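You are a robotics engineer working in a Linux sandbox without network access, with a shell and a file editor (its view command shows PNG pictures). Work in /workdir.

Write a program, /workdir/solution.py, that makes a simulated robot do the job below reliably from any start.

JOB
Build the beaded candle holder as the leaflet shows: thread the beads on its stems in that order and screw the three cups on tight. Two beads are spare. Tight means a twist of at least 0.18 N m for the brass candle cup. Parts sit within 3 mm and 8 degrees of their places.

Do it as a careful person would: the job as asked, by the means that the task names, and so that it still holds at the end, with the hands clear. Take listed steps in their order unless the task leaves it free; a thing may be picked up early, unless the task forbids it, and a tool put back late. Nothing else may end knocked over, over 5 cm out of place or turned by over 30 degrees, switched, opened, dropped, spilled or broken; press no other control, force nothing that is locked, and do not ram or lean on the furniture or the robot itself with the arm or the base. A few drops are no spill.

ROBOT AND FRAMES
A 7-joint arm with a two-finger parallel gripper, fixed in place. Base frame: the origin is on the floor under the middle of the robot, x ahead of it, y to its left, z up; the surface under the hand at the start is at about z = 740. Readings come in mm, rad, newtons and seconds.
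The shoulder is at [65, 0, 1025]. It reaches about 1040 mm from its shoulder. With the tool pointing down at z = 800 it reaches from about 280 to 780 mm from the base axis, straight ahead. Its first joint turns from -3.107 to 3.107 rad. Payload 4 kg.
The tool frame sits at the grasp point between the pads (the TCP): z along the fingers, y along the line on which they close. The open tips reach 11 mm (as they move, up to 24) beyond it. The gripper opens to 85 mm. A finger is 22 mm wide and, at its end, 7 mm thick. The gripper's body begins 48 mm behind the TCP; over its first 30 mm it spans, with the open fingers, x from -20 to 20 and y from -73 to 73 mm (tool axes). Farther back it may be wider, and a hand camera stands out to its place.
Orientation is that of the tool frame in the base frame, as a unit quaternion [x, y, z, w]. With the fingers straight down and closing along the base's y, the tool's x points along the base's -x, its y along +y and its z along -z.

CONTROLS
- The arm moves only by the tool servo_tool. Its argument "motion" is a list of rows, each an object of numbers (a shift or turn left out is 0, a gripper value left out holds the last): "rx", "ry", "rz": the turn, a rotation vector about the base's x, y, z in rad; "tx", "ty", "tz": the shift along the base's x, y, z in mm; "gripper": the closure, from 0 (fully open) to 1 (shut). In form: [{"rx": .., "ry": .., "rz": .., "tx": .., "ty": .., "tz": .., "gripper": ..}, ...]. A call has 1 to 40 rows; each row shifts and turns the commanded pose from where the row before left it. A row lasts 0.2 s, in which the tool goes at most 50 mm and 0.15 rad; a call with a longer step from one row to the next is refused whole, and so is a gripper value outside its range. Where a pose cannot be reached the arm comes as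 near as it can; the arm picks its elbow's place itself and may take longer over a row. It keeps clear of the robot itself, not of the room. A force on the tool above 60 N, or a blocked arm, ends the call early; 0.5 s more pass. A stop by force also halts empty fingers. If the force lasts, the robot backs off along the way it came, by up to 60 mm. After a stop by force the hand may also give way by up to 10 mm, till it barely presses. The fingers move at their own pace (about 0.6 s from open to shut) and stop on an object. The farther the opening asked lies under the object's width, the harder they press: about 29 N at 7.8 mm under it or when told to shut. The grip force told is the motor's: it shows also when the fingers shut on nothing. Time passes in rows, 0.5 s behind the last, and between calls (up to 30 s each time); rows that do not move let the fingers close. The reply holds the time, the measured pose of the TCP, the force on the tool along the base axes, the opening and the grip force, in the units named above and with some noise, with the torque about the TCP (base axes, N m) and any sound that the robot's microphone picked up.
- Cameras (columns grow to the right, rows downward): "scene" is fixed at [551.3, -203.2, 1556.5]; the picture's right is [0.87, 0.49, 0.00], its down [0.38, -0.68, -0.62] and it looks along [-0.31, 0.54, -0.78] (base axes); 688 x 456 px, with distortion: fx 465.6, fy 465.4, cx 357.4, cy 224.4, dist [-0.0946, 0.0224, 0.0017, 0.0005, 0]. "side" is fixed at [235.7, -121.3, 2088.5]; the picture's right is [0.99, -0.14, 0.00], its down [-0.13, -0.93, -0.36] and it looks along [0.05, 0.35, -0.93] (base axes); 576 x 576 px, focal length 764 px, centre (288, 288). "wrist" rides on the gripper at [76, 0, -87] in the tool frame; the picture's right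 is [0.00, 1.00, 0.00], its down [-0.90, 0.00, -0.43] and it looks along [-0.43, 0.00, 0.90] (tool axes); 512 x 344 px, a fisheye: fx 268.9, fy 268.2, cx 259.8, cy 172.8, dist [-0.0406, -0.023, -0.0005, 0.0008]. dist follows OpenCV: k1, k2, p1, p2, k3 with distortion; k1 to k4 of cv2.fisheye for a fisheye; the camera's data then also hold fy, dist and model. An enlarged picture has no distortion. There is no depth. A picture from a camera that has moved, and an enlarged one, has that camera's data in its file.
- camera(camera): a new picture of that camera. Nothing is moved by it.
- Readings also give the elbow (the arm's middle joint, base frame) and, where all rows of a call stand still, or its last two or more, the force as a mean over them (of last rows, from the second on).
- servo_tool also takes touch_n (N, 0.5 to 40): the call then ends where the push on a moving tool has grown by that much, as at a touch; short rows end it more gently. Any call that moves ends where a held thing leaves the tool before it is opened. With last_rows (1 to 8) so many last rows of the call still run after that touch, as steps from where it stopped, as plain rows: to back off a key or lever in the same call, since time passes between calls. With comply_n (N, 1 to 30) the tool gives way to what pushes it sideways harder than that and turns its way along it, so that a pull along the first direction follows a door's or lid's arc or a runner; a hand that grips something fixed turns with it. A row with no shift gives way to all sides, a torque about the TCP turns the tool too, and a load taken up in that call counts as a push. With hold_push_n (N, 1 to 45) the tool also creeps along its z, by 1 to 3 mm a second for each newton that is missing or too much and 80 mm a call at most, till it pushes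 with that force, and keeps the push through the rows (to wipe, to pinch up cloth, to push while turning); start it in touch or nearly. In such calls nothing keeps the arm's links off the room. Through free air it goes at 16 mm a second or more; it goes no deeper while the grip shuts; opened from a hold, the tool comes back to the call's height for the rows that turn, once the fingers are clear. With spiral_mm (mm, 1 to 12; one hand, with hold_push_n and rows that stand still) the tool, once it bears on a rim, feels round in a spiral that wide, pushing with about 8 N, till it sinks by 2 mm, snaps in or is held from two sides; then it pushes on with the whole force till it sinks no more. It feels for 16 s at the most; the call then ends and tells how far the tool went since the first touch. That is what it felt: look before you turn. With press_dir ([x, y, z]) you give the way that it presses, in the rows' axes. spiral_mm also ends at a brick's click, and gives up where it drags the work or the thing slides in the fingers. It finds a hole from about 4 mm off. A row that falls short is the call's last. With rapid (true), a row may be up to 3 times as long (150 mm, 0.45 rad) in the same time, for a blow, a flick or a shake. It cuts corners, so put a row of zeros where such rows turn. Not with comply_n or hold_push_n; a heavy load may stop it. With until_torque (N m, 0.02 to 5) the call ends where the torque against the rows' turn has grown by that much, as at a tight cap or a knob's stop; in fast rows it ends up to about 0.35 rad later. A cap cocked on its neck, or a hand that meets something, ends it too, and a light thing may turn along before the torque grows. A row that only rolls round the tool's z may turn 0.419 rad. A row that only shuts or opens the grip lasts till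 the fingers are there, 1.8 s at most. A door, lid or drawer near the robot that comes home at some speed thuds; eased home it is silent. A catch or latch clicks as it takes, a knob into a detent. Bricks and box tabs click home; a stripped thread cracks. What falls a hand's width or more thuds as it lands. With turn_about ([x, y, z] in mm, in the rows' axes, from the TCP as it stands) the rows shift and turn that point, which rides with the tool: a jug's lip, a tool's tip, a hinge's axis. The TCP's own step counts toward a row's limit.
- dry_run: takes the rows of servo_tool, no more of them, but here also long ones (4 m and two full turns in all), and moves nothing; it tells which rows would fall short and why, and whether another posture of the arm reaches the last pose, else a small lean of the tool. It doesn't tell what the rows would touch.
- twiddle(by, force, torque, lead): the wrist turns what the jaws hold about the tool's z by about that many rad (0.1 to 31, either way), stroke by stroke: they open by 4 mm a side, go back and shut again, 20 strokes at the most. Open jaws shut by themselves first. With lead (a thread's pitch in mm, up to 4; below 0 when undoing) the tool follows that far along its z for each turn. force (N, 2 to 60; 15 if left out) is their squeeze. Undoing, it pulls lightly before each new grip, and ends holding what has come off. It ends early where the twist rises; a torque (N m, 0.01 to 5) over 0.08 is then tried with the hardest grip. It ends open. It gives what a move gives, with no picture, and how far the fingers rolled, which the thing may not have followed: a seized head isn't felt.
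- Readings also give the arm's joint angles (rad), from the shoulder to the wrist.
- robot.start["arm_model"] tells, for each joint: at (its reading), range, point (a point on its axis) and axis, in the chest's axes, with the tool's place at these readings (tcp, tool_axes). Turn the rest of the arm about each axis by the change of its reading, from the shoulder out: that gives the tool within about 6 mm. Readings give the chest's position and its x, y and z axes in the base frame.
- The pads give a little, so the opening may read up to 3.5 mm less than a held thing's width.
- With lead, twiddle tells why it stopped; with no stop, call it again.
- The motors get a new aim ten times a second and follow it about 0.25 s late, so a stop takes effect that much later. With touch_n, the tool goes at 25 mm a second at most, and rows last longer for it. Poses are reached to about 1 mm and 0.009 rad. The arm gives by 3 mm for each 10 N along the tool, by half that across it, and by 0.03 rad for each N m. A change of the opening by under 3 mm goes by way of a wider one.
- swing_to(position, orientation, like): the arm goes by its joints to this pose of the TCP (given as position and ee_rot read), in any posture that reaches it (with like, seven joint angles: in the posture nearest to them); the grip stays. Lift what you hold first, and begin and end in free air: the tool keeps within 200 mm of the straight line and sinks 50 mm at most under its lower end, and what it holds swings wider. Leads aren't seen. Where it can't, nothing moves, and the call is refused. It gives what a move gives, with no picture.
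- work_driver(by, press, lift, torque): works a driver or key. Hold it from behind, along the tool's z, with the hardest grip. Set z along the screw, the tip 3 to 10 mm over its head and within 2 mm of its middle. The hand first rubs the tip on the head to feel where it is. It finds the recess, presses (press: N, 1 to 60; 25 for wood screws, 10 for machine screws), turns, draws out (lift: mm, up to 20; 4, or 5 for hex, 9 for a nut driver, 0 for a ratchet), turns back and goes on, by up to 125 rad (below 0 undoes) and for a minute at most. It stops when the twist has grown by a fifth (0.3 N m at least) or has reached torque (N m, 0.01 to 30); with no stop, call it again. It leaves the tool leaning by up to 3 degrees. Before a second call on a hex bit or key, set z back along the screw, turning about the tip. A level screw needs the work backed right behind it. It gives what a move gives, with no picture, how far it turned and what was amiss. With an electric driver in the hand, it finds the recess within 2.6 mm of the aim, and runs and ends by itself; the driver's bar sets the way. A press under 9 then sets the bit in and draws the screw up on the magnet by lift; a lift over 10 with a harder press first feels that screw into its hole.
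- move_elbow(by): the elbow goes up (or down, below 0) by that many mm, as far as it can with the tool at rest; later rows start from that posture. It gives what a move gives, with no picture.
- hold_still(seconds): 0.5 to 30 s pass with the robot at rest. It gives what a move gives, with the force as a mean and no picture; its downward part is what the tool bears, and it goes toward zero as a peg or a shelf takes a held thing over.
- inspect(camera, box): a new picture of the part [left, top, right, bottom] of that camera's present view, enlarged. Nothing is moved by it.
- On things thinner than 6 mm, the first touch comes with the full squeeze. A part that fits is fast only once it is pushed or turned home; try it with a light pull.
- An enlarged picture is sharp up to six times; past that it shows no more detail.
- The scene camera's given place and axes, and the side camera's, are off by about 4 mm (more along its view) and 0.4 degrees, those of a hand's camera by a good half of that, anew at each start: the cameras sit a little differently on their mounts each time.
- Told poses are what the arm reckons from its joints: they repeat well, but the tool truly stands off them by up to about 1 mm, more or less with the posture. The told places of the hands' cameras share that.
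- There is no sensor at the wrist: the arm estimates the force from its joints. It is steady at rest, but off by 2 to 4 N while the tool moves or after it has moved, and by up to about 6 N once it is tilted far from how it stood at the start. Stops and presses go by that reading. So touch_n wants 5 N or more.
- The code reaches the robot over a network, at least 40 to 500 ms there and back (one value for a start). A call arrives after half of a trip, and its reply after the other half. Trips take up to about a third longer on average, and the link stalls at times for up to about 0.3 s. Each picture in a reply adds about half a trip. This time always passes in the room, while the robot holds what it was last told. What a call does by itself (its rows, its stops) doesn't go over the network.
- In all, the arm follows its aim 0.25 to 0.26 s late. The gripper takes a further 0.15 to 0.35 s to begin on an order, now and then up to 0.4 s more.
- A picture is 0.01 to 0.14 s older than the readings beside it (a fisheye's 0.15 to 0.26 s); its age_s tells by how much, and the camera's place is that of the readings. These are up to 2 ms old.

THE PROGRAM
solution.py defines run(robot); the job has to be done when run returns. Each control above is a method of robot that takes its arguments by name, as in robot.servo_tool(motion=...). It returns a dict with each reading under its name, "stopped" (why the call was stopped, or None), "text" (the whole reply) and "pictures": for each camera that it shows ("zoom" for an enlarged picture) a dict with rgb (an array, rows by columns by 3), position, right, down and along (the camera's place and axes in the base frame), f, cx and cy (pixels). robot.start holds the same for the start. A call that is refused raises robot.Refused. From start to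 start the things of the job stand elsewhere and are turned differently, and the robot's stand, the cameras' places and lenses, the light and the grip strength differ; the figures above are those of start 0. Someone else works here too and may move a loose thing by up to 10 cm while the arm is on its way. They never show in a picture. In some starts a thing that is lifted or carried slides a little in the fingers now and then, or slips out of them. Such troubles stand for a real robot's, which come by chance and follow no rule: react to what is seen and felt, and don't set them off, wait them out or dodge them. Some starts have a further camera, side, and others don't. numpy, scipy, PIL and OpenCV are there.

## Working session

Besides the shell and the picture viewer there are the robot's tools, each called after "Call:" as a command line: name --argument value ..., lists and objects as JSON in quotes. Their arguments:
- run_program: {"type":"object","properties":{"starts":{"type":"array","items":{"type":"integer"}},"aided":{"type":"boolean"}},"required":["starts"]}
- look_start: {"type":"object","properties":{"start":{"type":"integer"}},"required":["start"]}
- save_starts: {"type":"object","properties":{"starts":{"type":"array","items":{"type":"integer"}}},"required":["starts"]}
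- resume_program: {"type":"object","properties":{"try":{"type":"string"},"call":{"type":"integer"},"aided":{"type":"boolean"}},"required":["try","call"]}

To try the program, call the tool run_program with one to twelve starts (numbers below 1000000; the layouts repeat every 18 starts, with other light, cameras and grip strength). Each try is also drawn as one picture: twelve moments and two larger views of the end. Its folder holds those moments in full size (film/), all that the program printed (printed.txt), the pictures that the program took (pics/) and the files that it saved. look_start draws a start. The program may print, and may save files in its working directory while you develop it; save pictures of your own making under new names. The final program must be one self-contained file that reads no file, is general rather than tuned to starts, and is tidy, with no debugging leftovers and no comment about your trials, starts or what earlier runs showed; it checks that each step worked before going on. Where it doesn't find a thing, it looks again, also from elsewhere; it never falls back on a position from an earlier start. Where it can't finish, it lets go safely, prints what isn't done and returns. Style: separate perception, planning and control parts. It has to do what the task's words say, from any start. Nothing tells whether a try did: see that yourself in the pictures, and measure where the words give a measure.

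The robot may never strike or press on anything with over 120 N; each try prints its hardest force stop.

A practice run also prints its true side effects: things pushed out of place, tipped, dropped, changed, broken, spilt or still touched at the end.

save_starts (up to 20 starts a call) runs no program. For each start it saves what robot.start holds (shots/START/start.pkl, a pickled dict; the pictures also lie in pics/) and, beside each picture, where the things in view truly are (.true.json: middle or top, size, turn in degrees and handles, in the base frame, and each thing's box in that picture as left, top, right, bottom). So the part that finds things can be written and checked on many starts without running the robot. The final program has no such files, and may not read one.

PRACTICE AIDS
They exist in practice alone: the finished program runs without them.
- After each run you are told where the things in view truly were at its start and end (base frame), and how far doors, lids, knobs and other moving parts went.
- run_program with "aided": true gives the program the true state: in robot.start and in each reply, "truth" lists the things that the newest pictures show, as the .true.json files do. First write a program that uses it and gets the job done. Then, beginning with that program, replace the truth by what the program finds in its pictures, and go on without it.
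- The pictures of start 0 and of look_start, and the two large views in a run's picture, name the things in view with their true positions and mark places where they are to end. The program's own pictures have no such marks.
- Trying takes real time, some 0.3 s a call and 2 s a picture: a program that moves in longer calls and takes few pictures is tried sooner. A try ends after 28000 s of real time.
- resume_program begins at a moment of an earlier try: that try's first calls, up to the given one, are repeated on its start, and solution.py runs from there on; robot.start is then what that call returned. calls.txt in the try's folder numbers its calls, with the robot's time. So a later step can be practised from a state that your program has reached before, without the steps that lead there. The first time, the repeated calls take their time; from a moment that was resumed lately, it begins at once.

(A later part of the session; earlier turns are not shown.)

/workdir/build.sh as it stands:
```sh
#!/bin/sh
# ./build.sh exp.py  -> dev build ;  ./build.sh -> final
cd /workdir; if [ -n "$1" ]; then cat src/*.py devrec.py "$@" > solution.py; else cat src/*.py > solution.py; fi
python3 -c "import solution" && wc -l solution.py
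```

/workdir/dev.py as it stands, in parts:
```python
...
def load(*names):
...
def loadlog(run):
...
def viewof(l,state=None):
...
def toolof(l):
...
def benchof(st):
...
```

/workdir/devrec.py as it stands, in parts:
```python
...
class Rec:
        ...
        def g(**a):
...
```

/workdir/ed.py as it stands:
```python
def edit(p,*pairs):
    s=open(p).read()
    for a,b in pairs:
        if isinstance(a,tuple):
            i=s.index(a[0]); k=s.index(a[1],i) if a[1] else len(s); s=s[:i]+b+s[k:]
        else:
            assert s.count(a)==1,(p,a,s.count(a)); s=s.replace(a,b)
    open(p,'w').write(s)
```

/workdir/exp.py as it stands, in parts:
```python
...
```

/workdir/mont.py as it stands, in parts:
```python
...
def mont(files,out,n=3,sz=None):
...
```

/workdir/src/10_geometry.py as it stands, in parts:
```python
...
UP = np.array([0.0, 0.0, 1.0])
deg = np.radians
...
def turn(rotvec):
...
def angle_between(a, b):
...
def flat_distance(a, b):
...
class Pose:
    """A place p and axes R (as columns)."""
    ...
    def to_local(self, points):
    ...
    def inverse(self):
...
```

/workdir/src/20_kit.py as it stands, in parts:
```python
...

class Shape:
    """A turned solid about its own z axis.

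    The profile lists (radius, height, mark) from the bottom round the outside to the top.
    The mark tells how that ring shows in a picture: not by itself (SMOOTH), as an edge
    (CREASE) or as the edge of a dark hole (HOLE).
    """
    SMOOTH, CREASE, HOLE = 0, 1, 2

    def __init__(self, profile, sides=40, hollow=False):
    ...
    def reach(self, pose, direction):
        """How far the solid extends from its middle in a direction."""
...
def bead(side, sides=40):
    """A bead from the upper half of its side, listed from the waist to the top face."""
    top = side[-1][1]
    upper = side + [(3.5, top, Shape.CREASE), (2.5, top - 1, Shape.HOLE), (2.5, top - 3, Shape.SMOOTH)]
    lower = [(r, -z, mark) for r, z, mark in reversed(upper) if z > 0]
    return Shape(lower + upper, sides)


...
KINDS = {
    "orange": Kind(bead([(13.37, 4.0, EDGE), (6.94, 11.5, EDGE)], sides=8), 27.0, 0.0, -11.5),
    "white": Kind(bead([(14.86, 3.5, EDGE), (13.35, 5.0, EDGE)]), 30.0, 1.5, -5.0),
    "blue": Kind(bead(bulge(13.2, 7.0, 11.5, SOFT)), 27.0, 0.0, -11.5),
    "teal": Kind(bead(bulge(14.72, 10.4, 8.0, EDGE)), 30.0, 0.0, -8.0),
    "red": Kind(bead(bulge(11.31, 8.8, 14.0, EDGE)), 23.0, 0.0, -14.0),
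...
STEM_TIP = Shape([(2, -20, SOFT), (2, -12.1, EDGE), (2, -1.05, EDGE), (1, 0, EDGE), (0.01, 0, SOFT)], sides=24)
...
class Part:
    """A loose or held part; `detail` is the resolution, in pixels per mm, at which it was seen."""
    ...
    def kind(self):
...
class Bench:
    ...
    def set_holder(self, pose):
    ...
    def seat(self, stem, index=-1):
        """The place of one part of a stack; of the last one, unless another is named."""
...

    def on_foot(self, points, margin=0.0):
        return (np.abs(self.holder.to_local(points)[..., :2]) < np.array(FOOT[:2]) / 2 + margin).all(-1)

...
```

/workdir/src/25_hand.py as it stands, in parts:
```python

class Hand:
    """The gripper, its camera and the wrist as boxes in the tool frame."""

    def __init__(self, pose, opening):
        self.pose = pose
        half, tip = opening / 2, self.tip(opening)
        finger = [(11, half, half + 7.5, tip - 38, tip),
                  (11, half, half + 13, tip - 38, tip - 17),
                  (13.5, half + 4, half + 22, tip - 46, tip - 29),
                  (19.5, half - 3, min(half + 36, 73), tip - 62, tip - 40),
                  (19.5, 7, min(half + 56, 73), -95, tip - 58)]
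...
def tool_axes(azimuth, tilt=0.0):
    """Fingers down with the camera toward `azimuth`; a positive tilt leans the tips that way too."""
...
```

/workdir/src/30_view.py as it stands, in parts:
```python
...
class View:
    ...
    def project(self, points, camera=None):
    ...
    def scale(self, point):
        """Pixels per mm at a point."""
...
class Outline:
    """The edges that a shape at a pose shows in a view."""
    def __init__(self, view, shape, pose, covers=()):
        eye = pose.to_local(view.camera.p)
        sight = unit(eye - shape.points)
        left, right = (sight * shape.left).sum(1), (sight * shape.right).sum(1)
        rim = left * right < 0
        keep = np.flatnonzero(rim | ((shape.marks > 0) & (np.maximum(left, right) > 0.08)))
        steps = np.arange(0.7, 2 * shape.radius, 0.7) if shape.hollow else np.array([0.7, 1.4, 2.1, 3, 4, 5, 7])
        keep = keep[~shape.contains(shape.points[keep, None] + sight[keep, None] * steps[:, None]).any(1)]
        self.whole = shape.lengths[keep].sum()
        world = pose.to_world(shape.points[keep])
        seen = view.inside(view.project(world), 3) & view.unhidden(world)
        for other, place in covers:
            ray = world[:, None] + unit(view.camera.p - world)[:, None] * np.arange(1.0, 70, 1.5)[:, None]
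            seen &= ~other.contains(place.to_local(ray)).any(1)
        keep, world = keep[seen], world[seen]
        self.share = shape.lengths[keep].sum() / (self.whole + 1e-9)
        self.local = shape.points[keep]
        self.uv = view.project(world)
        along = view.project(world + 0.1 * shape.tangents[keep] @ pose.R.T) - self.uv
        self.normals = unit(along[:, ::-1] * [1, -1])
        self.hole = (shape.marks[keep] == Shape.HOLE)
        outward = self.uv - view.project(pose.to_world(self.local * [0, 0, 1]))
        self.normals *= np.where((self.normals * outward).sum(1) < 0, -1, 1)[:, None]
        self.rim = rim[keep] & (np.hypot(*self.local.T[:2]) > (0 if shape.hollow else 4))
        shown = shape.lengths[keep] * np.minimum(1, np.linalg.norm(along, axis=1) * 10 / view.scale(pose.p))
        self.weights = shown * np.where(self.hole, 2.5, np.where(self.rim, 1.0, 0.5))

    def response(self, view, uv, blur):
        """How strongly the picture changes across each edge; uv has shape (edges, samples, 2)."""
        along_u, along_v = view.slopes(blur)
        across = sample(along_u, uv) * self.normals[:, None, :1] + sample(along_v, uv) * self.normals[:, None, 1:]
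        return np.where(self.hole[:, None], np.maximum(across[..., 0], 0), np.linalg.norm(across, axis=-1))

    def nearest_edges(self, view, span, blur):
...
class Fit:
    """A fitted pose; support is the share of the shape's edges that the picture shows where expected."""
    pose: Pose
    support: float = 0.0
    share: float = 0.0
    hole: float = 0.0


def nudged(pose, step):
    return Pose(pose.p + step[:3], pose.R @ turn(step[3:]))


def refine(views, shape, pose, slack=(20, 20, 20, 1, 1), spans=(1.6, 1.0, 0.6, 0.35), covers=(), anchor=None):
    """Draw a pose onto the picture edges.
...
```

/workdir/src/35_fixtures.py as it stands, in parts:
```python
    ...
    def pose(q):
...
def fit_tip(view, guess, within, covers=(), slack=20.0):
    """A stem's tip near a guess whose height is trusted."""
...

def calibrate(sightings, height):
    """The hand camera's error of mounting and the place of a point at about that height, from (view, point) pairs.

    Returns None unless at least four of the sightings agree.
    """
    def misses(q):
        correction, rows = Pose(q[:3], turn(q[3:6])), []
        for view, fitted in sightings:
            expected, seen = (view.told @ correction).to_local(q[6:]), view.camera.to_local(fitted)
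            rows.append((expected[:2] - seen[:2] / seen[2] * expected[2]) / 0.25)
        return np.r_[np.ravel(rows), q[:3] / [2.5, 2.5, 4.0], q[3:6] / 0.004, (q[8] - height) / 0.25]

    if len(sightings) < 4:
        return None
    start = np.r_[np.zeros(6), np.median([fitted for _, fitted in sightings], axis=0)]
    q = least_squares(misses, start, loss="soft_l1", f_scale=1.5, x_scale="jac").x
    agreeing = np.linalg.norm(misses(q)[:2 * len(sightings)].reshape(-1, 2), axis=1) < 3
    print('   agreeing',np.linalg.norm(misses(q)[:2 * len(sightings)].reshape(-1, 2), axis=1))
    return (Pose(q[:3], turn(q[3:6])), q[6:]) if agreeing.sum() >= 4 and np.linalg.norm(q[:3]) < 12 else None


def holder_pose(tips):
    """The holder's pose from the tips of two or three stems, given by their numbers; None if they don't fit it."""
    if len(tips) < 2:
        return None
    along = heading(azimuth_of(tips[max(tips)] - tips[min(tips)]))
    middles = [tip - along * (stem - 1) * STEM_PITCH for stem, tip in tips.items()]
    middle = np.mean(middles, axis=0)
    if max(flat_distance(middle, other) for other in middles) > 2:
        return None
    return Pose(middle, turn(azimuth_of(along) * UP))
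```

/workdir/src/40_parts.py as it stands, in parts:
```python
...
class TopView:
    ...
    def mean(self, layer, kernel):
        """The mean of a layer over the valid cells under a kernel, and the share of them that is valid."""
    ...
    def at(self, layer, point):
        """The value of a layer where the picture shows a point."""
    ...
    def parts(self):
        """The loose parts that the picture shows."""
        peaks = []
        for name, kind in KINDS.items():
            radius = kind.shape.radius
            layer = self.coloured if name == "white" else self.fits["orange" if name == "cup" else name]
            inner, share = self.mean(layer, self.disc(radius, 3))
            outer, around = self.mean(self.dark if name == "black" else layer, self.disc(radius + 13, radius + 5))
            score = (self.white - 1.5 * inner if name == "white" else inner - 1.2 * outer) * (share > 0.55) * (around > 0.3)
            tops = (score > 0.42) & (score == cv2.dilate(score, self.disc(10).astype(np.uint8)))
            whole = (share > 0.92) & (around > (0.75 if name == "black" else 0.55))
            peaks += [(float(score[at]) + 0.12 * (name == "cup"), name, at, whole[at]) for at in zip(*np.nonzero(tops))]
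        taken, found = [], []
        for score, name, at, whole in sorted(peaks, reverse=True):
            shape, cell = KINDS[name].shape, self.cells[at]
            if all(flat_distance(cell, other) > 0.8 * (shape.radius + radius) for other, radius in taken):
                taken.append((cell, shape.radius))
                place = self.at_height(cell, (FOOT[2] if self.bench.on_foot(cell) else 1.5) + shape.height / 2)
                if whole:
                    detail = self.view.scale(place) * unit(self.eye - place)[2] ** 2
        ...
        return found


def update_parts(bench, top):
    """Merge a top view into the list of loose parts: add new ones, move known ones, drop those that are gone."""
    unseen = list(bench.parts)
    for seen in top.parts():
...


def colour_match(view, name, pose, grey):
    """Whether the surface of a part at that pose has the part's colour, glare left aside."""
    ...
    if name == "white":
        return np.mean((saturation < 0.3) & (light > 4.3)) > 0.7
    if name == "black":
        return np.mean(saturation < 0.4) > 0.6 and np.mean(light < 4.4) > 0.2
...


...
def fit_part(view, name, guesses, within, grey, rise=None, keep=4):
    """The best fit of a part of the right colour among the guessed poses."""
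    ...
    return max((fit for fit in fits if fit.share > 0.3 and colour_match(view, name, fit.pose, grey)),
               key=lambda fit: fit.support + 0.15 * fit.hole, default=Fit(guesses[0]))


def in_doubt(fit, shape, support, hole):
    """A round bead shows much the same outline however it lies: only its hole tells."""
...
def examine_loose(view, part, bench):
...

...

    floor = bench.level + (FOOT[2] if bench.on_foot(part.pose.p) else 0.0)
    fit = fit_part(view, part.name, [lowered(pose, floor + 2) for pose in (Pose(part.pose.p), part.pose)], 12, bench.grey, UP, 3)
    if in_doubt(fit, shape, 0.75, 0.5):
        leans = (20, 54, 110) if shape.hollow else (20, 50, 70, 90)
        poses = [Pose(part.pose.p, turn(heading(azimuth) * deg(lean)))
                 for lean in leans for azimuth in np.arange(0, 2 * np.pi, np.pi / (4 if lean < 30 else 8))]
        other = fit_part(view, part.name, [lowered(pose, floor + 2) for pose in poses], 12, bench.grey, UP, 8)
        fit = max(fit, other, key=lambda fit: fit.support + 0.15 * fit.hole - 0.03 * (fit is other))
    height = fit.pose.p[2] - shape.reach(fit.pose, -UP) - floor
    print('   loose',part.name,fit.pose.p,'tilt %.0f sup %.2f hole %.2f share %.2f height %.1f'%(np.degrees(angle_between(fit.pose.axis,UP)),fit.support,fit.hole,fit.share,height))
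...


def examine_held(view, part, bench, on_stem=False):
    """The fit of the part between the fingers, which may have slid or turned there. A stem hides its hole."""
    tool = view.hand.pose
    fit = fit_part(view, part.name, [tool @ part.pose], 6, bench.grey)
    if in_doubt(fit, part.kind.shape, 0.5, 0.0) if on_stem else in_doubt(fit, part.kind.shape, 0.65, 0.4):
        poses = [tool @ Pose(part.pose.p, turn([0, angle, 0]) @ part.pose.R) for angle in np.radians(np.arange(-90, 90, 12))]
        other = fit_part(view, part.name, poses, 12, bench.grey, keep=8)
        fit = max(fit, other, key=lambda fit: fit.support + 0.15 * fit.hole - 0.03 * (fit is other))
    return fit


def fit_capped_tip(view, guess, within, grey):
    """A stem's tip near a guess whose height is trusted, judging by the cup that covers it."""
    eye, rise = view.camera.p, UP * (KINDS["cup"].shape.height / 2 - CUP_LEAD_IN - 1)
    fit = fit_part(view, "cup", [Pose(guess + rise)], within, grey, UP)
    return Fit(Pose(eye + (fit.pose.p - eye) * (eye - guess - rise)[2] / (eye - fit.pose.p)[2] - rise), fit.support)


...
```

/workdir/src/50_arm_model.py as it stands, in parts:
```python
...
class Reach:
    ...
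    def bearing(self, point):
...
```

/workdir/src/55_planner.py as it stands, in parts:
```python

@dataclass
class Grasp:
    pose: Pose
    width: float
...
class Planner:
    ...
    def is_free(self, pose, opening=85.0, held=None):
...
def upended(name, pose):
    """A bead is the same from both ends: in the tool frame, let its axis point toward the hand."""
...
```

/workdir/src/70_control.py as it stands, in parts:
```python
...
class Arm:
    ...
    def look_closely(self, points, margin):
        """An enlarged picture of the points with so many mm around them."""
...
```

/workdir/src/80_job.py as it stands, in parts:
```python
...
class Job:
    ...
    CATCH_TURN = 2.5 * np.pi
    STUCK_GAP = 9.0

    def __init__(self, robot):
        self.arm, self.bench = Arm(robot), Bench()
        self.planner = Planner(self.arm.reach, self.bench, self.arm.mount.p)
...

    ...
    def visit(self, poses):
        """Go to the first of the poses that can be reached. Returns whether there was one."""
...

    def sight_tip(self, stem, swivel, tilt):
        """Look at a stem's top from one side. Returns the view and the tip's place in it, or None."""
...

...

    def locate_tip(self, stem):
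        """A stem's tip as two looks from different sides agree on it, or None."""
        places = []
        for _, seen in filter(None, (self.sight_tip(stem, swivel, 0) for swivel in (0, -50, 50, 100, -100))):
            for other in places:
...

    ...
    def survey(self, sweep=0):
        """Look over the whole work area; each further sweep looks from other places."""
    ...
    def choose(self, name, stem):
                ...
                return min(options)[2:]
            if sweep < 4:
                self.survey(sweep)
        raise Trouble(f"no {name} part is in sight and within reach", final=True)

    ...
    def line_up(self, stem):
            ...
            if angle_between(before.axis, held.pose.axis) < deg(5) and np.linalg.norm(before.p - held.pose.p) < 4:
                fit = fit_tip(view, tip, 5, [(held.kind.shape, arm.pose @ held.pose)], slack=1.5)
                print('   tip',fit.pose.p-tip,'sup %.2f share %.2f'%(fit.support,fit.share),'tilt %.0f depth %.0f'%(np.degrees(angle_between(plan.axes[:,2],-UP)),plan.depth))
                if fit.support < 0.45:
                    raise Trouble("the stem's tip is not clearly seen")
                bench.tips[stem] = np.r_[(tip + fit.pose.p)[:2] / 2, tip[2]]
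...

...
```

```bash
cd /workdir && grep -E "^   (held|tip|inserted|loose)" runs/032_start40/log.txt | head -24 | cut -c1-170; echo; grep -E "^   (held|tip|inserted|loose)" runs/032_start41/log.txt | head -12 | cut -c1-170
```

```text
   loose orange [563.76 498.88 748.77] tilt 0 sup 0.83 hole 0.00 share 1.00 height -2.8
   held [-1.21  0.53 17.01] [ 0.06 -0.04 -1.00] moved 3.1 2deg sup 0.82 hole 0.00 share 0.94
   held [-0.74  0.58 17.57] [ 0.03 -0.02 -1.00] moved 0.7 2deg sup 0.79 hole 0.00 share 0.94
   tip [-0.10  0.27  0.00] sup 0.68 share 1.00 tilt 4 depth 52
   held [-1.64  0.67 16.71] [ 0.07 -0.00 -1.00] moved 1.2 3deg sup 0.70 hole 0.00 share 0.94
   inserted depth 56.0 of 52.0 [-1.58 -0.27] lean 2.7 [-3.1, -1.4, 1.1]
   loose orange [629.51 446.34 748.30] tilt 0 sup 0.87 hole 0.00 share 1.00 height -3.3
   held [-2.23  0.43 18.98] [ 0.11 -0.07 -0.99] moved 3.8 4deg sup 0.80 hole 0.00 share 0.96
   held [-2.11  0.70 18.66] [ 0.11 -0.07 -0.99] moved 0.4 0deg sup 0.78 hole 0.00 share 0.95
   tip [-0.09  0.00  0.00] sup 0.75 share 1.00 tilt 7 depth 52
   held [-1.98  1.03 18.29] [ 0.14 -0.04 -0.99] moved 0.5 3deg sup 0.67 hole 0.00 share 0.94
   inserted depth 53.9 of 52.0 [-0.86 -0.66] lean 2.8 [-3.7, -3.3, 2.9]
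   loose black [104.13 659.31 747.09] tilt 0 sup 0.82 hole 0.85 share 1.00 height -3.0
   held [-1.01  0.25 19.15] [ 0.01  0.00 -1.00] moved 4.1 0deg sup 0.82 hole 0.65 share 0.79
   held [-1.28 -0.31 19.33] [ 0.01 -0.00 -1.00] moved 0.6 0deg sup 0.83 hole 0.66 share 0.81
   tip [-0.63 -0.07  0.00] sup 0.61 share 1.00 tilt 1 depth 52
   held [-0.43  0.72 18.38] [ 0.05 -0.00 -1.00] moved 1.6 2deg sup 0.85 hole 0.76 share 0.81
   inserted depth 4.0 of 52.0 [2.03 0.12] lean 1.8 [-2.0, -3.4, 18.8]
   held [-0.88  0.59 18.71] [ 0.05  0.00 -1.00] moved 0.6 0deg sup 0.81 hole 0.76 share 0.81
   tip [ 0.55 -0.27  0.00] sup 0.67 share 1.00 tilt 3 depth 52
   held [-0.68  0.28 18.66] [ 0.05  0.00 -1.00] moved 0.4 0deg sup 0.76 hole 0.48 share 0.79
   inserted depth 51.8 of 52.0 [-0.12 -0.96] lean 0.3 [1.2, -4.2, 3.7]
   loose white [646.97 378.58 742.35] tilt 0 sup 0.80 hole 0.79 share 1.00 height -2.8
   held [-0.67  0.42 22.82] [ 0.01 -0.00 -1.00] moved 3.3 1deg sup 0.79 hole 0.83 share 0.88

   loose orange [665.25 103.27 750.51] tilt 0 sup 0.79 hole 0.00 share 1.00 height -1.0
   held [-1.77  0.24 14.64] [ 0.00 -0.04 -1.00] moved 1.5 3deg sup 0.74 hole 0.00 share 0.92
   held [-2.69  0.47 14.36] [-0.00 -0.05 -1.00] moved 1.0 0deg sup 0.78 hole 0.00 share 0.94
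   tip [-0.16  0.07 -0.00] sup 0.60 share 1.00 tilt 3 depth 52
   held [-2.05  0.52 14.27] [ 0.00 -0.04 -1.00] moved 0.6 0deg sup 0.72 hole 0.00 share 0.93
   inserted depth 52.1 of 52.0 [-0.03 -0.37] lean 0.4 [-0.6, -3.4, 3.1]
   loose orange [ -3.84 642.72 750.20] tilt 0 sup 0.86 hole 0.00 share 1.00 height -1.3
   held [-0.12  0.61 15.55] [ 0.00 -0.04 -1.00] moved 2.3 2deg sup 0.79 hole 0.00 share 0.93
   held [-0.01  0.66 15.06] [ 0.01 -0.04 -1.00] moved 0.5 0deg sup 0.80 hole 0.00 share 0.94
   tip [-0.27 -0.09  0.00] sup 0.63 share 1.00 tilt 2 depth 52
   held [ 0.61  0.61 14.48] [ 0.00 -0.04 -1.00] moved 0.8 0deg sup 0.71 hole 0.00 share 0.93
   inserted depth 51.6 of 52.0 [ 0.21 -0.16] lean 0.1 [0.4, -2.0, 1.9]
```

```bash
cd /workdir && cp -r src src_032 && python3 - <<'E'
from ed import edit
edit('src/30_view.py',
("""        self.hole = (shape.marks[keep] == Shape.HOLE)
""","""        self.hole = shape.marks[keep] == Shape.HOLE
        self.see_through = np.hypot(*eye[:2]) * shape.height < 2 * BORE * abs(eye[2])
"""),
("""        return np.where(self.hole[:, None], np.maximum(across[..., 0], 0), np.linalg.norm(across, axis=-1))
""","""        dark_inside = self.hole[:, None] & (not self.see_through)
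        return np.where(dark_inside, np.maximum(across[..., 0], 0), np.linalg.norm(across, axis=-1))
"""),
("""else 0.0)



def scan""","""else 0.0)


def scan"""),
("""    share: float = 0.0
    hole: float = 0.0
""","""    share: float = 0.0
    hole: float = 0.0

    @property
    def merit(self):
        return self.support + 0.15 * self.hole + 0.3 * min(self.share, 0.8)
"""))
edit('src/20_kit.py',
("""class Shape:
""","""BORE = 2.5


class Shape:
"""),
("[(3.5, top, Shape.CREASE), (2.5, top - 1, Shape.HOLE), (2.5, top - 3, Shape.SMOOTH)]","[(BORE + 1, top, Shape.CREASE), (BORE, top - 1, Shape.HOLE), (BORE, top - 3, Shape.SMOOTH)]"),
("""    def on_foot(self""","""    def top_part(self, stem):
        \"\"\"The shape and place of the last part of a stack, as a list that is empty for a bare stem.\"\"\"
        return [(KINDS[name].shape, self.seat(stem)) for name in self.stacks[stem][-1:]]

    def on_foot(self"""))
edit('src/40_parts.py',
("""        return np.mean((saturation < 0.3) & (light > 4.3)) > 0.7
""","""        return np.mean(saturation < 0.3) > 0.6 and np.mean(light > 4.3) > 0.3
"""),
("""               key=lambda fit: fit.support + 0.15 * fit.hole, default=Fit(guesses[0]))""","""               key=lambda fit: fit.merit, default=Fit(guesses[0]))"""),
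("""        fit = max(fit, other, key=lambda fit: fit.support + 0.15 * fit.hole - 0.03 * (fit is other))
    height""","""        fit = other if other.merit > fit.merit + 0.03 else fit
    height"""),
("""        fit = max(fit, other, key=lambda fit: fit.support + 0.15 * fit.hole - 0.03 * (fit is other))
    return fit""","""        fit = other if other.merit > fit.merit + 0.03 else fit
    return fit"""),
("""            whole = (share > 0.92) & (around > (0.75 if name == "black" else 0.55))
""","""            whole = (share > 0.92) & ((around > 0.75) & (outer < 0.3) if name == "black" else around > 0.55)
"""),
(("def update_parts","def colour_match"),'''def closeness(a, b):
    """The distance between two parts, as a share of the distance at which they touch."""
    return flat_distance(a.pose.p, b.pose.p) / (a.kind.shape.radius + b.kind.shape.radius)


def update_parts(bench, top):
    """Merge a top view into the list of loose parts: add new ones, move known ones, drop those that are gone."""
    unseen, found = list(bench.parts), top.parts()
    for seen in found:
        known = min(unseen, key=lambda part: closeness(part, seen), default=None)
        if known is None or closeness(known, seen) > 0.75:
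            bench.parts.append(seen)
            continue
        unseen.remove(known)
        for name, vote in seen.votes.items():
            known.votes[name] = known.votes.get(name, 0.0) + vote
        known.name = max(known.votes, key=known.votes.get)
        moved = flat_distance(known.pose.p, seen.pose.p) > 3 + 2.5 / seen.detail
        if known.name == seen.name and (seen.detail > known.detail or moved):
            known.pose, known.detail = seen.pose, seen.detail
    for part in unseen:
        displaced = any(closeness(part, seen) < (1.25 if seen.name == part.name else 0.95) for seen in found)
        if displaced or top.at(top.vacant, part.pose.p):
            bench.parts.remove(part)


'''))
edit('src/80_job.py',
("""                fit = fit_tip(view, tip, 5, [(held.kind.shape, arm.pose @ held.pose)], slack=1.5)""",
"""                fit = fit_tip(view, tip, 5, [(held.kind.shape, arm.pose @ held.pose), *bench.top_part(stem)], slack=1.5)"""),
("""            if sweep < 4:
                self.survey(sweep)
""","""            if sweep == 2:
                self.bench.parts.clear()
            if sweep < 4:
                self.survey(sweep)
"""))
E
cat > t18.py <<'E'
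from dev import *; load()
import re
# tip support with / without top bead cover
for run in sys.argv[1:]:
    L=loadlog(run); out=[]
    for i,l in enumerate(L):
        st=l['state']
        if l['cam']!='zoom' or not st or not st['held']: continue
        b=benchof(st); v=viewof(l); h=Part(st['held'][0],Pose(*st['held'][1])); tool=toolof(l); hp=tool@h.pose
        for s in range(3):
            if 8<flat_distance(hp.p,b.tips[s])<50 and 0<hp.p[2]-b.tips[s][2]<45 and len(b.stacks[s])>=4:
                c=[(h.kind.shape,hp)]
                f=fit_tip(v,b.tips[s],5,c,1.5); g=fit_tip(v,b.tips[s],5,c+b.top_part(s),1.5)
                print(run[-2:],i,h.name,s,'old',(f.pose.p-b.tips[s])[:2],'%.2f'%f.support,'new',(g.pose.p-b.tips[s])[:2],'%.2f share %.2f'%(g.support,g.share))
E
python3 t18.py runs/032_start{38,40,41,42,51} runs/030_start{21,32}
```

```text
38 99 red 0 old [-0.24  0.09] 0.61 new [-0.24  0.09] 0.61 share 1.00
38 105 red 2 old [-0.01  0.33] 0.68 new [-0.01  0.33] 0.68 share 1.00
38 111 orange 1 old [-0.01 -0.19] 0.68 new [-0.01 -0.19] 0.68 share 1.00
38 117 blue 1 old [0.06 0.2 ] 0.71 new [0.06 0.2 ] 0.71 share 1.00
38 123 cup 0 old [-0.42  0.09] 0.44 new [-0.42  0.09] 0.46 share 0.80
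38 124 cup 0 old [-0.56 -0.19] 0.67 new [-0.56 -0.19] 0.70 share 0.80
38 136 cup 2 old [0.02 0.2 ] 0.57 new [0.02 0.2 ] 0.60 share 0.80
38 148 cup 1 old [-0.61  0.17] 0.58 new [-0.61  0.17] 0.62 share 0.79
40 101 red 0 old [0.16 0.07] 0.73 new [0.16 0.07] 0.73 share 1.00
40 107 red 2 old [-0.05 -0.04] 0.77 new [-0.05 -0.04] 0.77 share 1.00
40 115 orange 1 old [ 0.16 -0.12] 0.76 new [ 0.16 -0.12] 0.76 share 1.00
40 121 blue 1 old [0.12 0.14] 0.74 new [0.12 0.14] 0.74 share 1.00
40 127 cup 0 old [-0.23 -0.31] 0.54 new [-0.24 -0.31] 0.56 share 0.79
40 139 cup 2 old [-0.18 -0.54] 0.57 new [-0.16 -0.54] 0.62 share 0.79
40 151 cup 1 old [-0.36 -0.5 ] 0.51 new [-0.36 -0.5 ] 0.55 share 0.80
41 103 red 0 old [-0.07  0.26] 0.65 new [-0.07  0.26] 0.65 share 1.00
41 109 red 2 old [-0.04  0.03] 0.59 new [-0.04  0.03] 0.59 share 1.00
41 115 orange 1 old [0.21 0.03] 0.63 new [0.21 0.03] 0.63 share 1.00
41 121 blue 1 old [0.16 0.12] 0.66 new [0.16 0.12] 0.66 share 1.00
41 127 cup 0 old [-0.54 -0.28] 0.58 new [-0.54 -0.28] 0.64 share 0.80
41 139 cup 2 old [-0.33 -0.39] 0.56 new [-0.33 -0.39] 0.60 share 0.79
41 151 cup 1 old [-0.31 -0.22] 0.46 new [-0.31 -0.22] 0.51 share 0.79
42 99 red 0 old [-0.07  0.01] 0.64 new [-0.07  0.01] 0.64 share 1.00
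42 105 red 2 old [0.04 0.04] 0.58 new [0.04 0.04] 0.58 share 1.00
42 119 blue 1 old [-0.16 -0.21] 0.88 new [-0.16 -0.21] 0.88 share 1.00
42 125 cup 0 old [-0.42  0.15] 0.47 new [-0.44  0.16] 0.52 share 0.80
42 137 cup 2 old [ 0.16 -0.03] 0.50 new [ 0.17 -0.04] 0.56 share 0.79
42 149 cup 1 old [-0.63  0.19] 0.40 new [-0.63  0.18] 0.42 share 0.80
42 150 cup 1 old [-0.42 -0.23] 0.68 new [-0.42 -0.23] 0.71 share 0.80
51 99 red 0 old [0.12 0.13] 0.63 new [0.12 0.13] 0.63 share 1.00
51 114 red 2 old [-0.01 -0.06] 0.65 new [-0.01 -0.06] 0.65 share 1.00
51 120 orange 1 old [0.11 0.37] 0.70 new [0.11 0.37] 0.70 share 1.00
51 126 blue 1 old [ 0.22 -0.  ] 0.69 new [ 0.22 -0.  ] 0.69 share 1.00
51 132 cup 0 old [-0.34 -0.45] 0.59 new [-0.34 -0.45] 0.65 share 0.80
51 144 cup 2 old [-0.31 -0.15] 0.52 new [-0.3  -0.19] 0.58 share 0.80
51 156 cup 1 old [-0.82 -0.18] 0.51 new [-0.83 -0.18] 0.55 share 0.79
21 113 red 0 old [ 0.16 -0.03] 0.70 new [ 0.16 -0.03] 0.70 share 1.00
21 115 red 0 old [ 0.02 -0.1 ] 0.74 new [ 0.02 -0.1 ] 0.74 share 1.00
21 121 red 2 old [-0.07 -0.16] 0.68 new [-0.07 -0.16] 0.68 share 1.00
21 129 orange 1 old [ 0.34 -0.32] 0.69 new [ 0.34 -0.32] 0.69 share 1.00
21 135 blue 1 old [-0.18  0.24] 0.72 new [-0.18  0.24] 0.72 share 1.00
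21 141 cup 0 old [-0.51  0.02] 0.63 new [-0.51  0.02] 0.68 share 0.79
21 147 cup 2 old [-0.5   0.12] 0.54 new [-0.49  0.13] 0.59 share 0.80
21 149 cup 2 old [ 0.17 -0.41] 0.68 new [ 0.16 -0.41] 0.70 share 0.80
21 155 cup 1 old [ 0.46 -0.17] 0.59 new [ 0.49 -0.2 ] 0.71 share 0.73
32 93 red 0 old [-0.08  0.17] 0.66 new [-0.08  0.17] 0.66 share 1.00
32 99 red 2 old [-0.04 -0.04] 0.67 new [-0.04 -0.04] 0.67 share 1.00
32 105 orange 1 old [-0.42  0.14] 0.75 new [-0.42  0.14] 0.75 share 1.00
32 132 cup 0 old [-0.28 -0.4 ] 0.61 new [-0.3  -0.38] 0.65 share 0.80
32 134 cup 0 old [ 0.13 -0.22] 0.70 new [ 0.13 -0.22] 0.75 share 0.80
32 140 cup 2 old [-0.41  0.13] 0.56 new [-0.43  0.15] 0.59 share 0.79
32 146 cup 1 old [0.01 0.04] 0.58 new [0.02 0.03] 0.62 share 0.79
```

```bash
cd /workdir && cat > t19.py <<'E'
from dev import *; load()
from mont import mont
ims=[]
for run,i,s in (('runs/032_start42',149,1),('runs/032_start42',150,1),('runs/032_start38',123,0),('runs/032_start38',124,0)):
    l=loadlog(run)[i]; st=l['state']; b=benchof(st); v=viewof(l); h=Part(st['held'][0],Pose(*st['held'][1])); hp=toolof(l)@h.pose
    c=[(h.kind.shape,hp)]+b.top_part(s); g=fit_tip(v,b.tips[s],5,c,1.5)
    raw=np.ascontiguousarray(v.rgb[...,::-1]); ims.append(raw.copy())
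    u=v.project(g.pose.p).astype(int); K=6; x0,y0=u[0]-40,max(0,u[1]-55)
    im=cv2.resize(raw[y0:y0+80,x0:x0+80],None,fx=K,fy=K,interpolation=cv2.INTER_CUBIC)
    for p in Outline(v,STEM_TIP,g.pose,c).uv: cv2.circle(im,tuple(((p-[x0,y0]+.5)*K).astype(int).tolist()),2,(0,255,0),-1)
    ims.append(im); print(v.scale(g.pose.p),raw.shape)
mont(ims,'v/a.png',4,380)
E
python3 t19.py
```

```text
4.936763195963502 (512, 512, 3)
4.924666828651611 (512, 512, 3)
5.000392846057205 (512, 512, 3)
4.999134136089489 (512, 512, 3)
```

View /workdir/v/a.png

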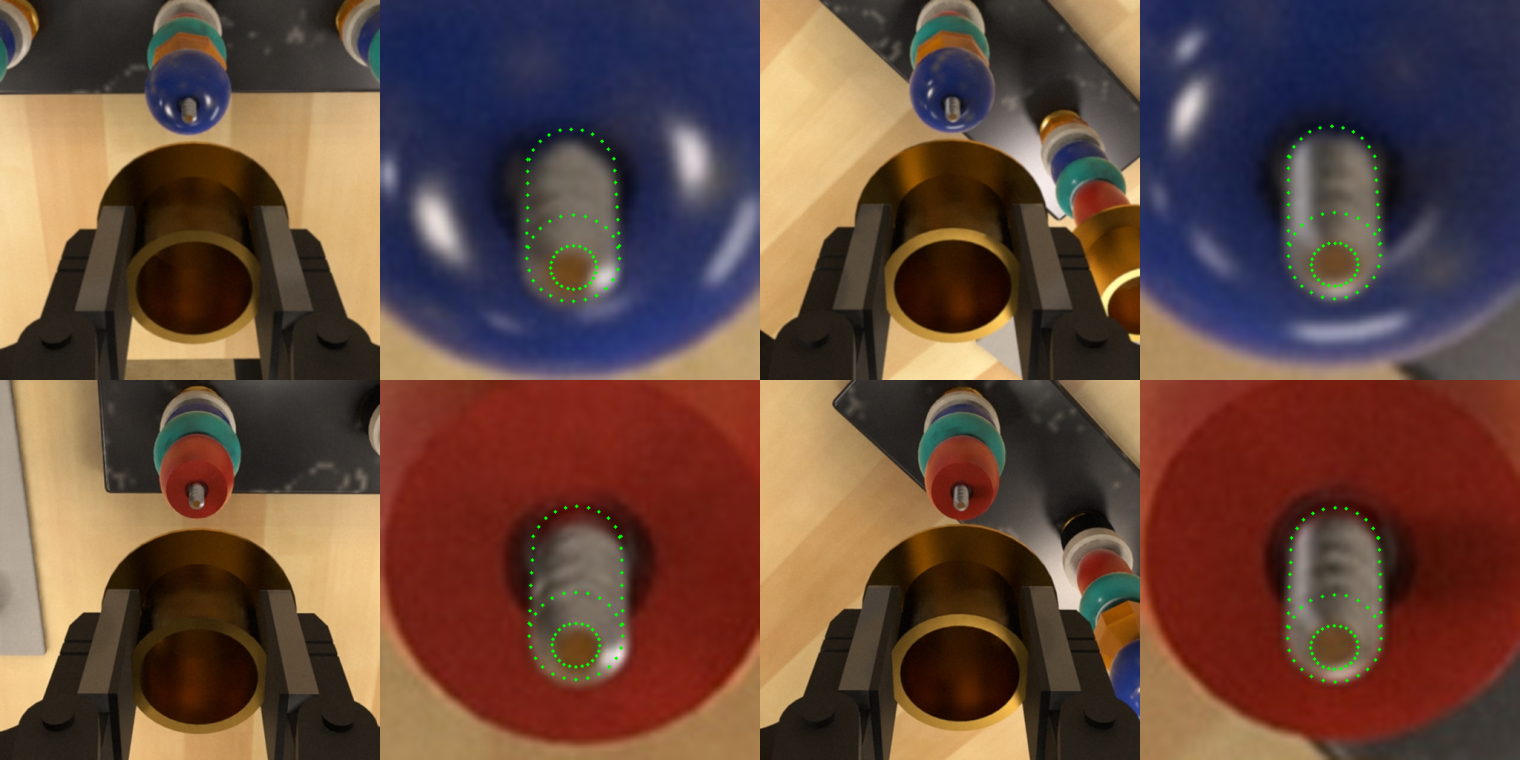

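```bash
cd /workdir && python3 - <<'E'
from ed import edit
edit('src/80_job.py',
("""                if fit.support < 0.45:
""","""                if fit.support < (0.37 if flat_distance(fit.pose.p, tip) < 1.2 else 0.45):
"""),
(("    def sight_tip","    def locate_tip"),'''    def sight_tip(self, stem, swivel, tilt=0, aside=0):
        """Look at a stem's top from one side. Returns the view and the tip's place in it, or None."""
        arm, guess, capped = self.arm, self.bench.tips[stem], "cup" in self.bench.stacks[stem]
        axes = tool_axes(arm.reach.bearing(guess) + deg(swivel), deg(tilt))
        pose = Pose(guess + UP * (80 if capped else 55) + aside * axes[:, 1], axes)
        if not (self.planner.is_free(pose, arm.opening) and self.visit([pose])):
            return None
        view = arm.look_closely(guess, 42 if capped else 22)
        fit = fit_capped_tip(view, guess, 14, self.bench.grey) if capped else fit_tip(view, guess, 12)
        print('sight',stem,swivel,tilt,aside,fit.pose.p-guess,'%.2f'%fit.support)
        return (view, fit.pose.p) if fit.support > 0.45 else None

    def true_up_camera(self):
        """Find how the hand camera sits on its mount, from looks at the middle stem's tip from several sides."""
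        bench, sightings, found = self.bench, [], None
        for count, stance in enumerate(self.CALIBRATION_STANCES, 1):
            sightings += filter(None, [self.sight_tip(1, *stance)])
            if sightings:
                bench.set_holder(Pose(np.median([seen for _, seen in sightings], axis=0), bench.holder.R))
            found = calibrate(sightings, bench.tips[1][2], 7 if count < len(self.CALIBRATION_STANCES) else 5)
            if found or count >= 6 and not sightings:
                break
        if found:
            self.arm.correction, middle = found
            print('cal',self.arm.correction.p,np.degrees(Rotation.from_matrix(self.arm.correction.R).as_rotvec()),middle)
            bench.set_holder(Pose(middle, bench.holder.R))
            self.calibrated = True

'''),
("(self.sight_tip(stem, swivel, 0) for","(self.sight_tip(stem, swivel) for"),
("""    STUCK_GAP = 9.0
""","""    STUCK_GAP = 9.0
    CALIBRATION_STANCES = [(0, 0, 0), (-70, 0, 0), (-75, 28, 0), (0, 0, 80), (0, 0, -80), (70, 0, 0), (75, 28, 0),
                           (40, 10, 80), (40, 10, -80), (-40, 10, 80), (-40, 10, -80), (-100, 10, 0), (100, 10, 0)]
"""))
edit('src/35_fixtures.py',
(("def calibrate","def holder_pose"),'''def calibrate(sightings, height, least):
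    """The hand camera's error of mounting and the place of a point at about that height, from (view, point) pairs.

    Sightings that disagree are left out. Returns None unless at least so many remain.
    """
    def misses(q):
        correction, rows = Pose(q[:3], turn(q[3:6])), []
        for view, fitted in sightings:
            expected, seen = (view.told @ correction).to_local(q[6:]), view.camera.to_local(fitted)
            rows.append((expected[:2] - seen[:2] / seen[2] * expected[2]) / 0.25)
        return np.r_[np.ravel(rows), q[:3] / [2.0, 2.0, 3.0], q[3:6] / 0.004, (q[8] - height) / 0.25]

    while len(sightings) >= least:
        start = np.r_[np.zeros(6), np.median([fitted for _, fitted in sightings], axis=0)]
        q = least_squares(misses, start, loss="soft_l1", f_scale=1.5, x_scale="jac").x
        errors = np.linalg.norm(misses(q)[:2 * len(sightings)].reshape(-1, 2), axis=1)
        print('   agreeing',errors,q[:3])
        if errors.max() < 3.5:
            return (Pose(q[:3], turn(q[3:6])), q[6:]) if np.linalg.norm(q[:3]) < 12 else None
        sightings = [sighting for sighting, error in zip(sightings, errors) if error < errors.max()]
    return None


'''))
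E
cat > t20.py <<'E'
from dev import *; load()
import types
# regression: old vs new examine_held / examine_loose on logged pictures
old=types.ModuleType('old'); sys.modules['old']=old
exec(compile(''.join(open(f).read() for f in sorted(glob.glob('/workdir/src_032/*.py'))),'old','exec'),old.__dict__)
for run in sys.argv[1:]:
    L=loadlog(run); n=0
    for i,l in enumerate(L):
        st=l['state']
        if l['cam']!='zoom' or not st or not st['held']: continue
        b=benchof(st); b.grey=st['grey']; v=viewof(l); h=Part(st['held'][0],Pose(*st['held'][1])); tool=toolof(l)
        on=min(flat_distance((tool@h.pose).p,t) for t in b.tips)<5
        f=examine_held(v,h,b,on); g=old.examine_held(v,old.Part(h.name,h.pose),b,on); n+=1
        a,c=upended(h.name,tool.inverse()@f.pose),upended(h.name,tool.inverse()@g.pose)
        if np.linalg.norm(a.p-c.p)>.7 or angle_between(a.axis,c.axis)>deg(3) or f.support<.5:
            print(run[-2:],i,h.name,on,'prior',h.pose.p,h.pose.axis,'new',a.p,a.axis,'%.2f %.2f'%(f.support,f.hole),'old',c.p,c.axis,'%.2f %.2f'%(g.support,g.hole))
    print(run,n)
E
python3 t20.py runs/032_start{41,45,42} runs/030_start29 > /tmp/a.txt & python3 t20.py runs/032_start{51,38} runs/030_start{21,32} > /tmp/b.txt; wait; cat /tmp/a.txt /tmp/b.txt
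```

```text
41 56 white False prior [-1.53  0.   23.  ] [ 0.26 -0.   -0.97] new [-2.06  0.46 24.52] [ 0.26  0.   -0.96] 0.74 0.81 old [-1.53 -0.   23.  ] [ 0.26 -0.   -0.97] 0.00 0.00
41 57 white False prior [-1.53  0.   23.  ] [ 0.26 -0.   -0.97] new [-1.38  0.37 23.67] [ 0.26 -0.   -0.97] 0.75 0.75 old [-1.53 -0.   23.  ] [ 0.26 -0.   -0.97] 0.00 0.00
runs/032_start41 61
runs/032_start45 40
42 118 blue False prior [-1.32 -0.   20.02] [ 0.47 -0.   -0.88] new [-1.86 -0.63 21.75] [ 0.52  0.05 -0.85] 0.87 0.99 old [-1.84 -0.61 21.73] [ 0.45  0.   -0.89] 0.63 0.28
42 119 blue False prior [-1.82 -0.61 21.69] [ 0.45 -0.   -0.89] new [-1.42  0.5  22.11] [ 0.43  0.03 -0.9 ] 0.67 0.45 old [-1.51  0.48 22.26] [ 0.45 -0.01 -0.89] 0.64 0.37
42 120 blue True prior [-1.52  0.48 22.27] [ 0.45 -0.01 -0.89] new [-1.48  0.49 22.19] [ 0.47  0.04 -0.88] 0.77 0.71 old [-1.45  0.45 22.16] [ 0.47 -0.05 -0.88] 0.64 0.39
runs/032_start42 58
runs/030_start29 73
51 104 red False prior [-0.08 -0.   15.79] [ 0.47 -0.   -0.88] new [ 0.96 -0.25 14.84] [ 0.48 -0.01 -0.88] 0.77 0.77 old [-7.67 -0.87  6.25] [-0.81 -0.04 -0.58] 0.58 0.00
51 106 red False prior [-7.22 -0.6   5.63] [-0.82 -0.02 -0.58] new [-1.89 -0.44 10.36] [ 0.77  0.03 -0.64] 0.51 0.41 old [ 0.85 -0.   14.39] [ 0.5  -0.01 -0.86] 0.70 0.58
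51 110 red False prior [ 1.25  0.07 14.37] [ 0.48  0.   -0.88] new [ 1.34 -0.49 14.42] [ 0.48 -0.   -0.88] 0.79 0.76 old [ 2.78  0.03 14.23] [ 0.41 -0.04 -0.91] 0.44 0.03
runs/032_start51 61
runs/032_start38 58
21 134 blue False prior [-3.42 -0.   17.66] [ 0.68  0.   -0.73] new [-2.59 -0.38 17.81] [ 0.69 -0.02 -0.72] 0.90 0.87 old [-2.51 -0.36 17.68] [ 0.64 -0.04 -0.77] 0.68 0.32
runs/030_start21 70
runs/030_start32 62
```

```bash
cd /workdir && cat > t21.py <<'E'
from dev import *; load()
l=loadlog('runs/032_start51')[106]; st=l['state']; b=benchof(st); v=viewof(l); part=Part(st['held'][0],Pose(*st['held'][1])); tool=toolof(l)
poses = [tool @ Pose(part.pose.p, turn([0, angle, 0]) @ part.pose.R) for angle in np.radians(np.arange(-90, 90, 12))]
sh=part.kind.shape
for s,p in scan(v,sh,poses,12):
    f=refine([v],sh,p); a=upended('red',tool.inverse()@p); c=upended('red',tool.inverse()@f.pose)
    print('%.2f'%s,a.p,a.axis,'->',c.p,c.axis,'%.2f %.2f %.2f'%(f.support,f.hole,f.share))
E
python3 t21.py
```

```text
0.56 [ 2.47  0.44 12.76] [ 0.58 -0.02 -0.82] -> [ 3.6  -0.9  12.33] [ 0.47  0.14 -0.87] 0.42 0.19 0.88
0.53 [-0.13 -0.08 11.13] [ 0.73  0.02 -0.68] -> [-1.89 -0.44 10.36] [ 0.77  0.03 -0.64] 0.51 0.41 0.88
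0.49 [-2.61 -0.08  9.39] [ 0.86  0.02 -0.51] -> [-2.12 -0.24  8.35] [ 0.84  0.01 -0.54] 0.47 0.57 0.87
0.45 [-4.59 -0.09  7.86] [ 0.95  0.02 -0.32] -> [-3.06  0.53  7.1 ] [ 0.9  -0.05 -0.44] 0.40 0.59 0.80
0.42 [-2.2  -0.08  9.69] [-0.96 -0.02 -0.29] -> [-0.93  0.1   7.98] [-0.97  0.04 -0.24] 0.30 0.55 0.76
0.40 [-2.61 -0.6   9.39] [-0.87 -0.02 -0.49] -> [-2.56 -0.76  8.65] [-0.84 -0.03 -0.54] 0.34 0.00 0.77
0.38 [-2.2  -0.08  9.69] [-1.   -0.02 -0.09] -> [-1.71  0.12  9.97] [-0.99  0.04 -0.11] 0.34 0.45 0.78
0.38 [-3.41 -0.08  8.79] [-0.75 -0.02 -0.66] -> [-1.89  0.39  7.55] [-0.84  0.11 -0.54] 0.32 0.00 0.73
0.34 [-2.2  -0.08  9.69] [-0.6  -0.02 -0.8 ] -> [-1.48 -0.15  9.25] [-0.47 -0.02 -0.88] 0.23 0.04 0.72
0.33 [-6.11 -0.09  6.6 ] [ 0.99  0.02 -0.12] -> [-4.48 -0.27  4.17] [ 0.98  0.01 -0.21] 0.36 0.57 0.73
0.32 [ 0.73 -0.08 11.69] [ 0.19 -0.02 -0.98] -> [ 6.3  -0.04  3.94] [ 0.21 -0.   -0.98] 0.35 0.25 0.69
0.30 [-1.79  0.43  9.98] [-0.22 -0.02 -0.97] -> [-1.5   0.86 10.18] [-0.25  0.02 -0.97] 0.19 0.03 0.73
0.30 [-1.38 -0.08 10.27] [ 0.39 -0.02 -0.92] -> [-1.64 -0.03 10.8 ] [ 0.33  0.01 -0.94] 0.32 0.26 0.79
0.30 [-2.2  -0.08  9.69] [-0.42 -0.02 -0.91] -> [ 0.17 -0.23  6.6 ] [-0.37 -0.01 -0.93] 0.25 0.04 0.70
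0.29 [-0.54  0.44 10.84] [-0.02 -0.02 -1.  ] -> [2.8  0.33 6.03] [ 0.02 -0.04 -1.  ] 0.25 0.07 0.69
```

```bash
cd /workdir && python3 - <<'E'
from ed import edit
edit('src/40_parts.py',
(("def examine_held","def fit_capped_tip"),'''def examine_held(view, part, bench, on_stem=False):
    """The fit of the part between the fingers, which may have slid or turned there. A stem hides its hole."""
    tool, inside = view.hand.pose, part.pose
    fit = fit_part(view, part.name, [tool @ inside], 6, bench.grey)
    for angles in (np.arange(-90, 90, 12), np.arange(-24, 25, 6)):
        if not in_doubt(fit, part.kind.shape, *((0.5, 0.0) if on_stem else (0.65, 0.4))):
            break
        poses = [tool @ Pose(inside.p, turn([0, angle, 0]) @ inside.R) for angle in np.radians(angles)]
        other = fit_part(view, part.name, poses, 12, bench.grey, keep=8)
        fit = other if other.merit > fit.merit + 0.03 else fit
        inside = tool.inverse() @ fit.pose
    return fit


'''))
edit('src/25_hand.py',("\nclass Hand:","\n\nclass Hand:"))
edit('src/55_planner.py',("\n@dataclass\nclass Grasp","\n@dataclass\nclass Grasp"))
E
python3 t20.py runs/032_start51; ./build.sh exp.py; grep -n -B4 -A1 "^class Hand\|^class Grasp" solution.py
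```

```text
51 104 red False prior [-0.08 -0.   15.79] [ 0.47 -0.   -0.88] new [ 0.96 -0.25 14.84] [ 0.48 -0.01 -0.88] 0.77 0.77 old [-7.67 -0.87  6.25] [-0.81 -0.04 -0.58] 0.58 0.00
51 106 red False prior [-7.22 -0.6   5.63] [-0.82 -0.02 -0.58] new [ 1.97 -0.07 13.83] [ 0.47  0.   -0.89] 0.75 0.68 old [ 0.85 -0.   14.39] [ 0.5  -0.01 -0.86] 0.70 0.58
51 110 red False prior [ 1.25  0.07 14.37] [ 0.48  0.   -0.88] new [ 1.34 -0.49 14.42] [ 0.48 -0.   -0.88] 0.79 0.76 old [ 2.78  0.03 14.23] [ 0.41 -0.04 -0.91] 0.44 0.03
runs/032_start51 61
2041 solution.py
305-        return np.vstack([balls_at(self.holder.to_world(foot), 8.0), self.board_balls(), *loose,
306-                          *map(self.stem_balls, range(3))])
307-
308-
309:class Hand:
310-    """The gripper, its camera and the wrist as boxes in the tool frame."""
--
1031-
1032-
1033-
1034-@dataclass
1035:class Grasp:
1036-    pose: Pose
```

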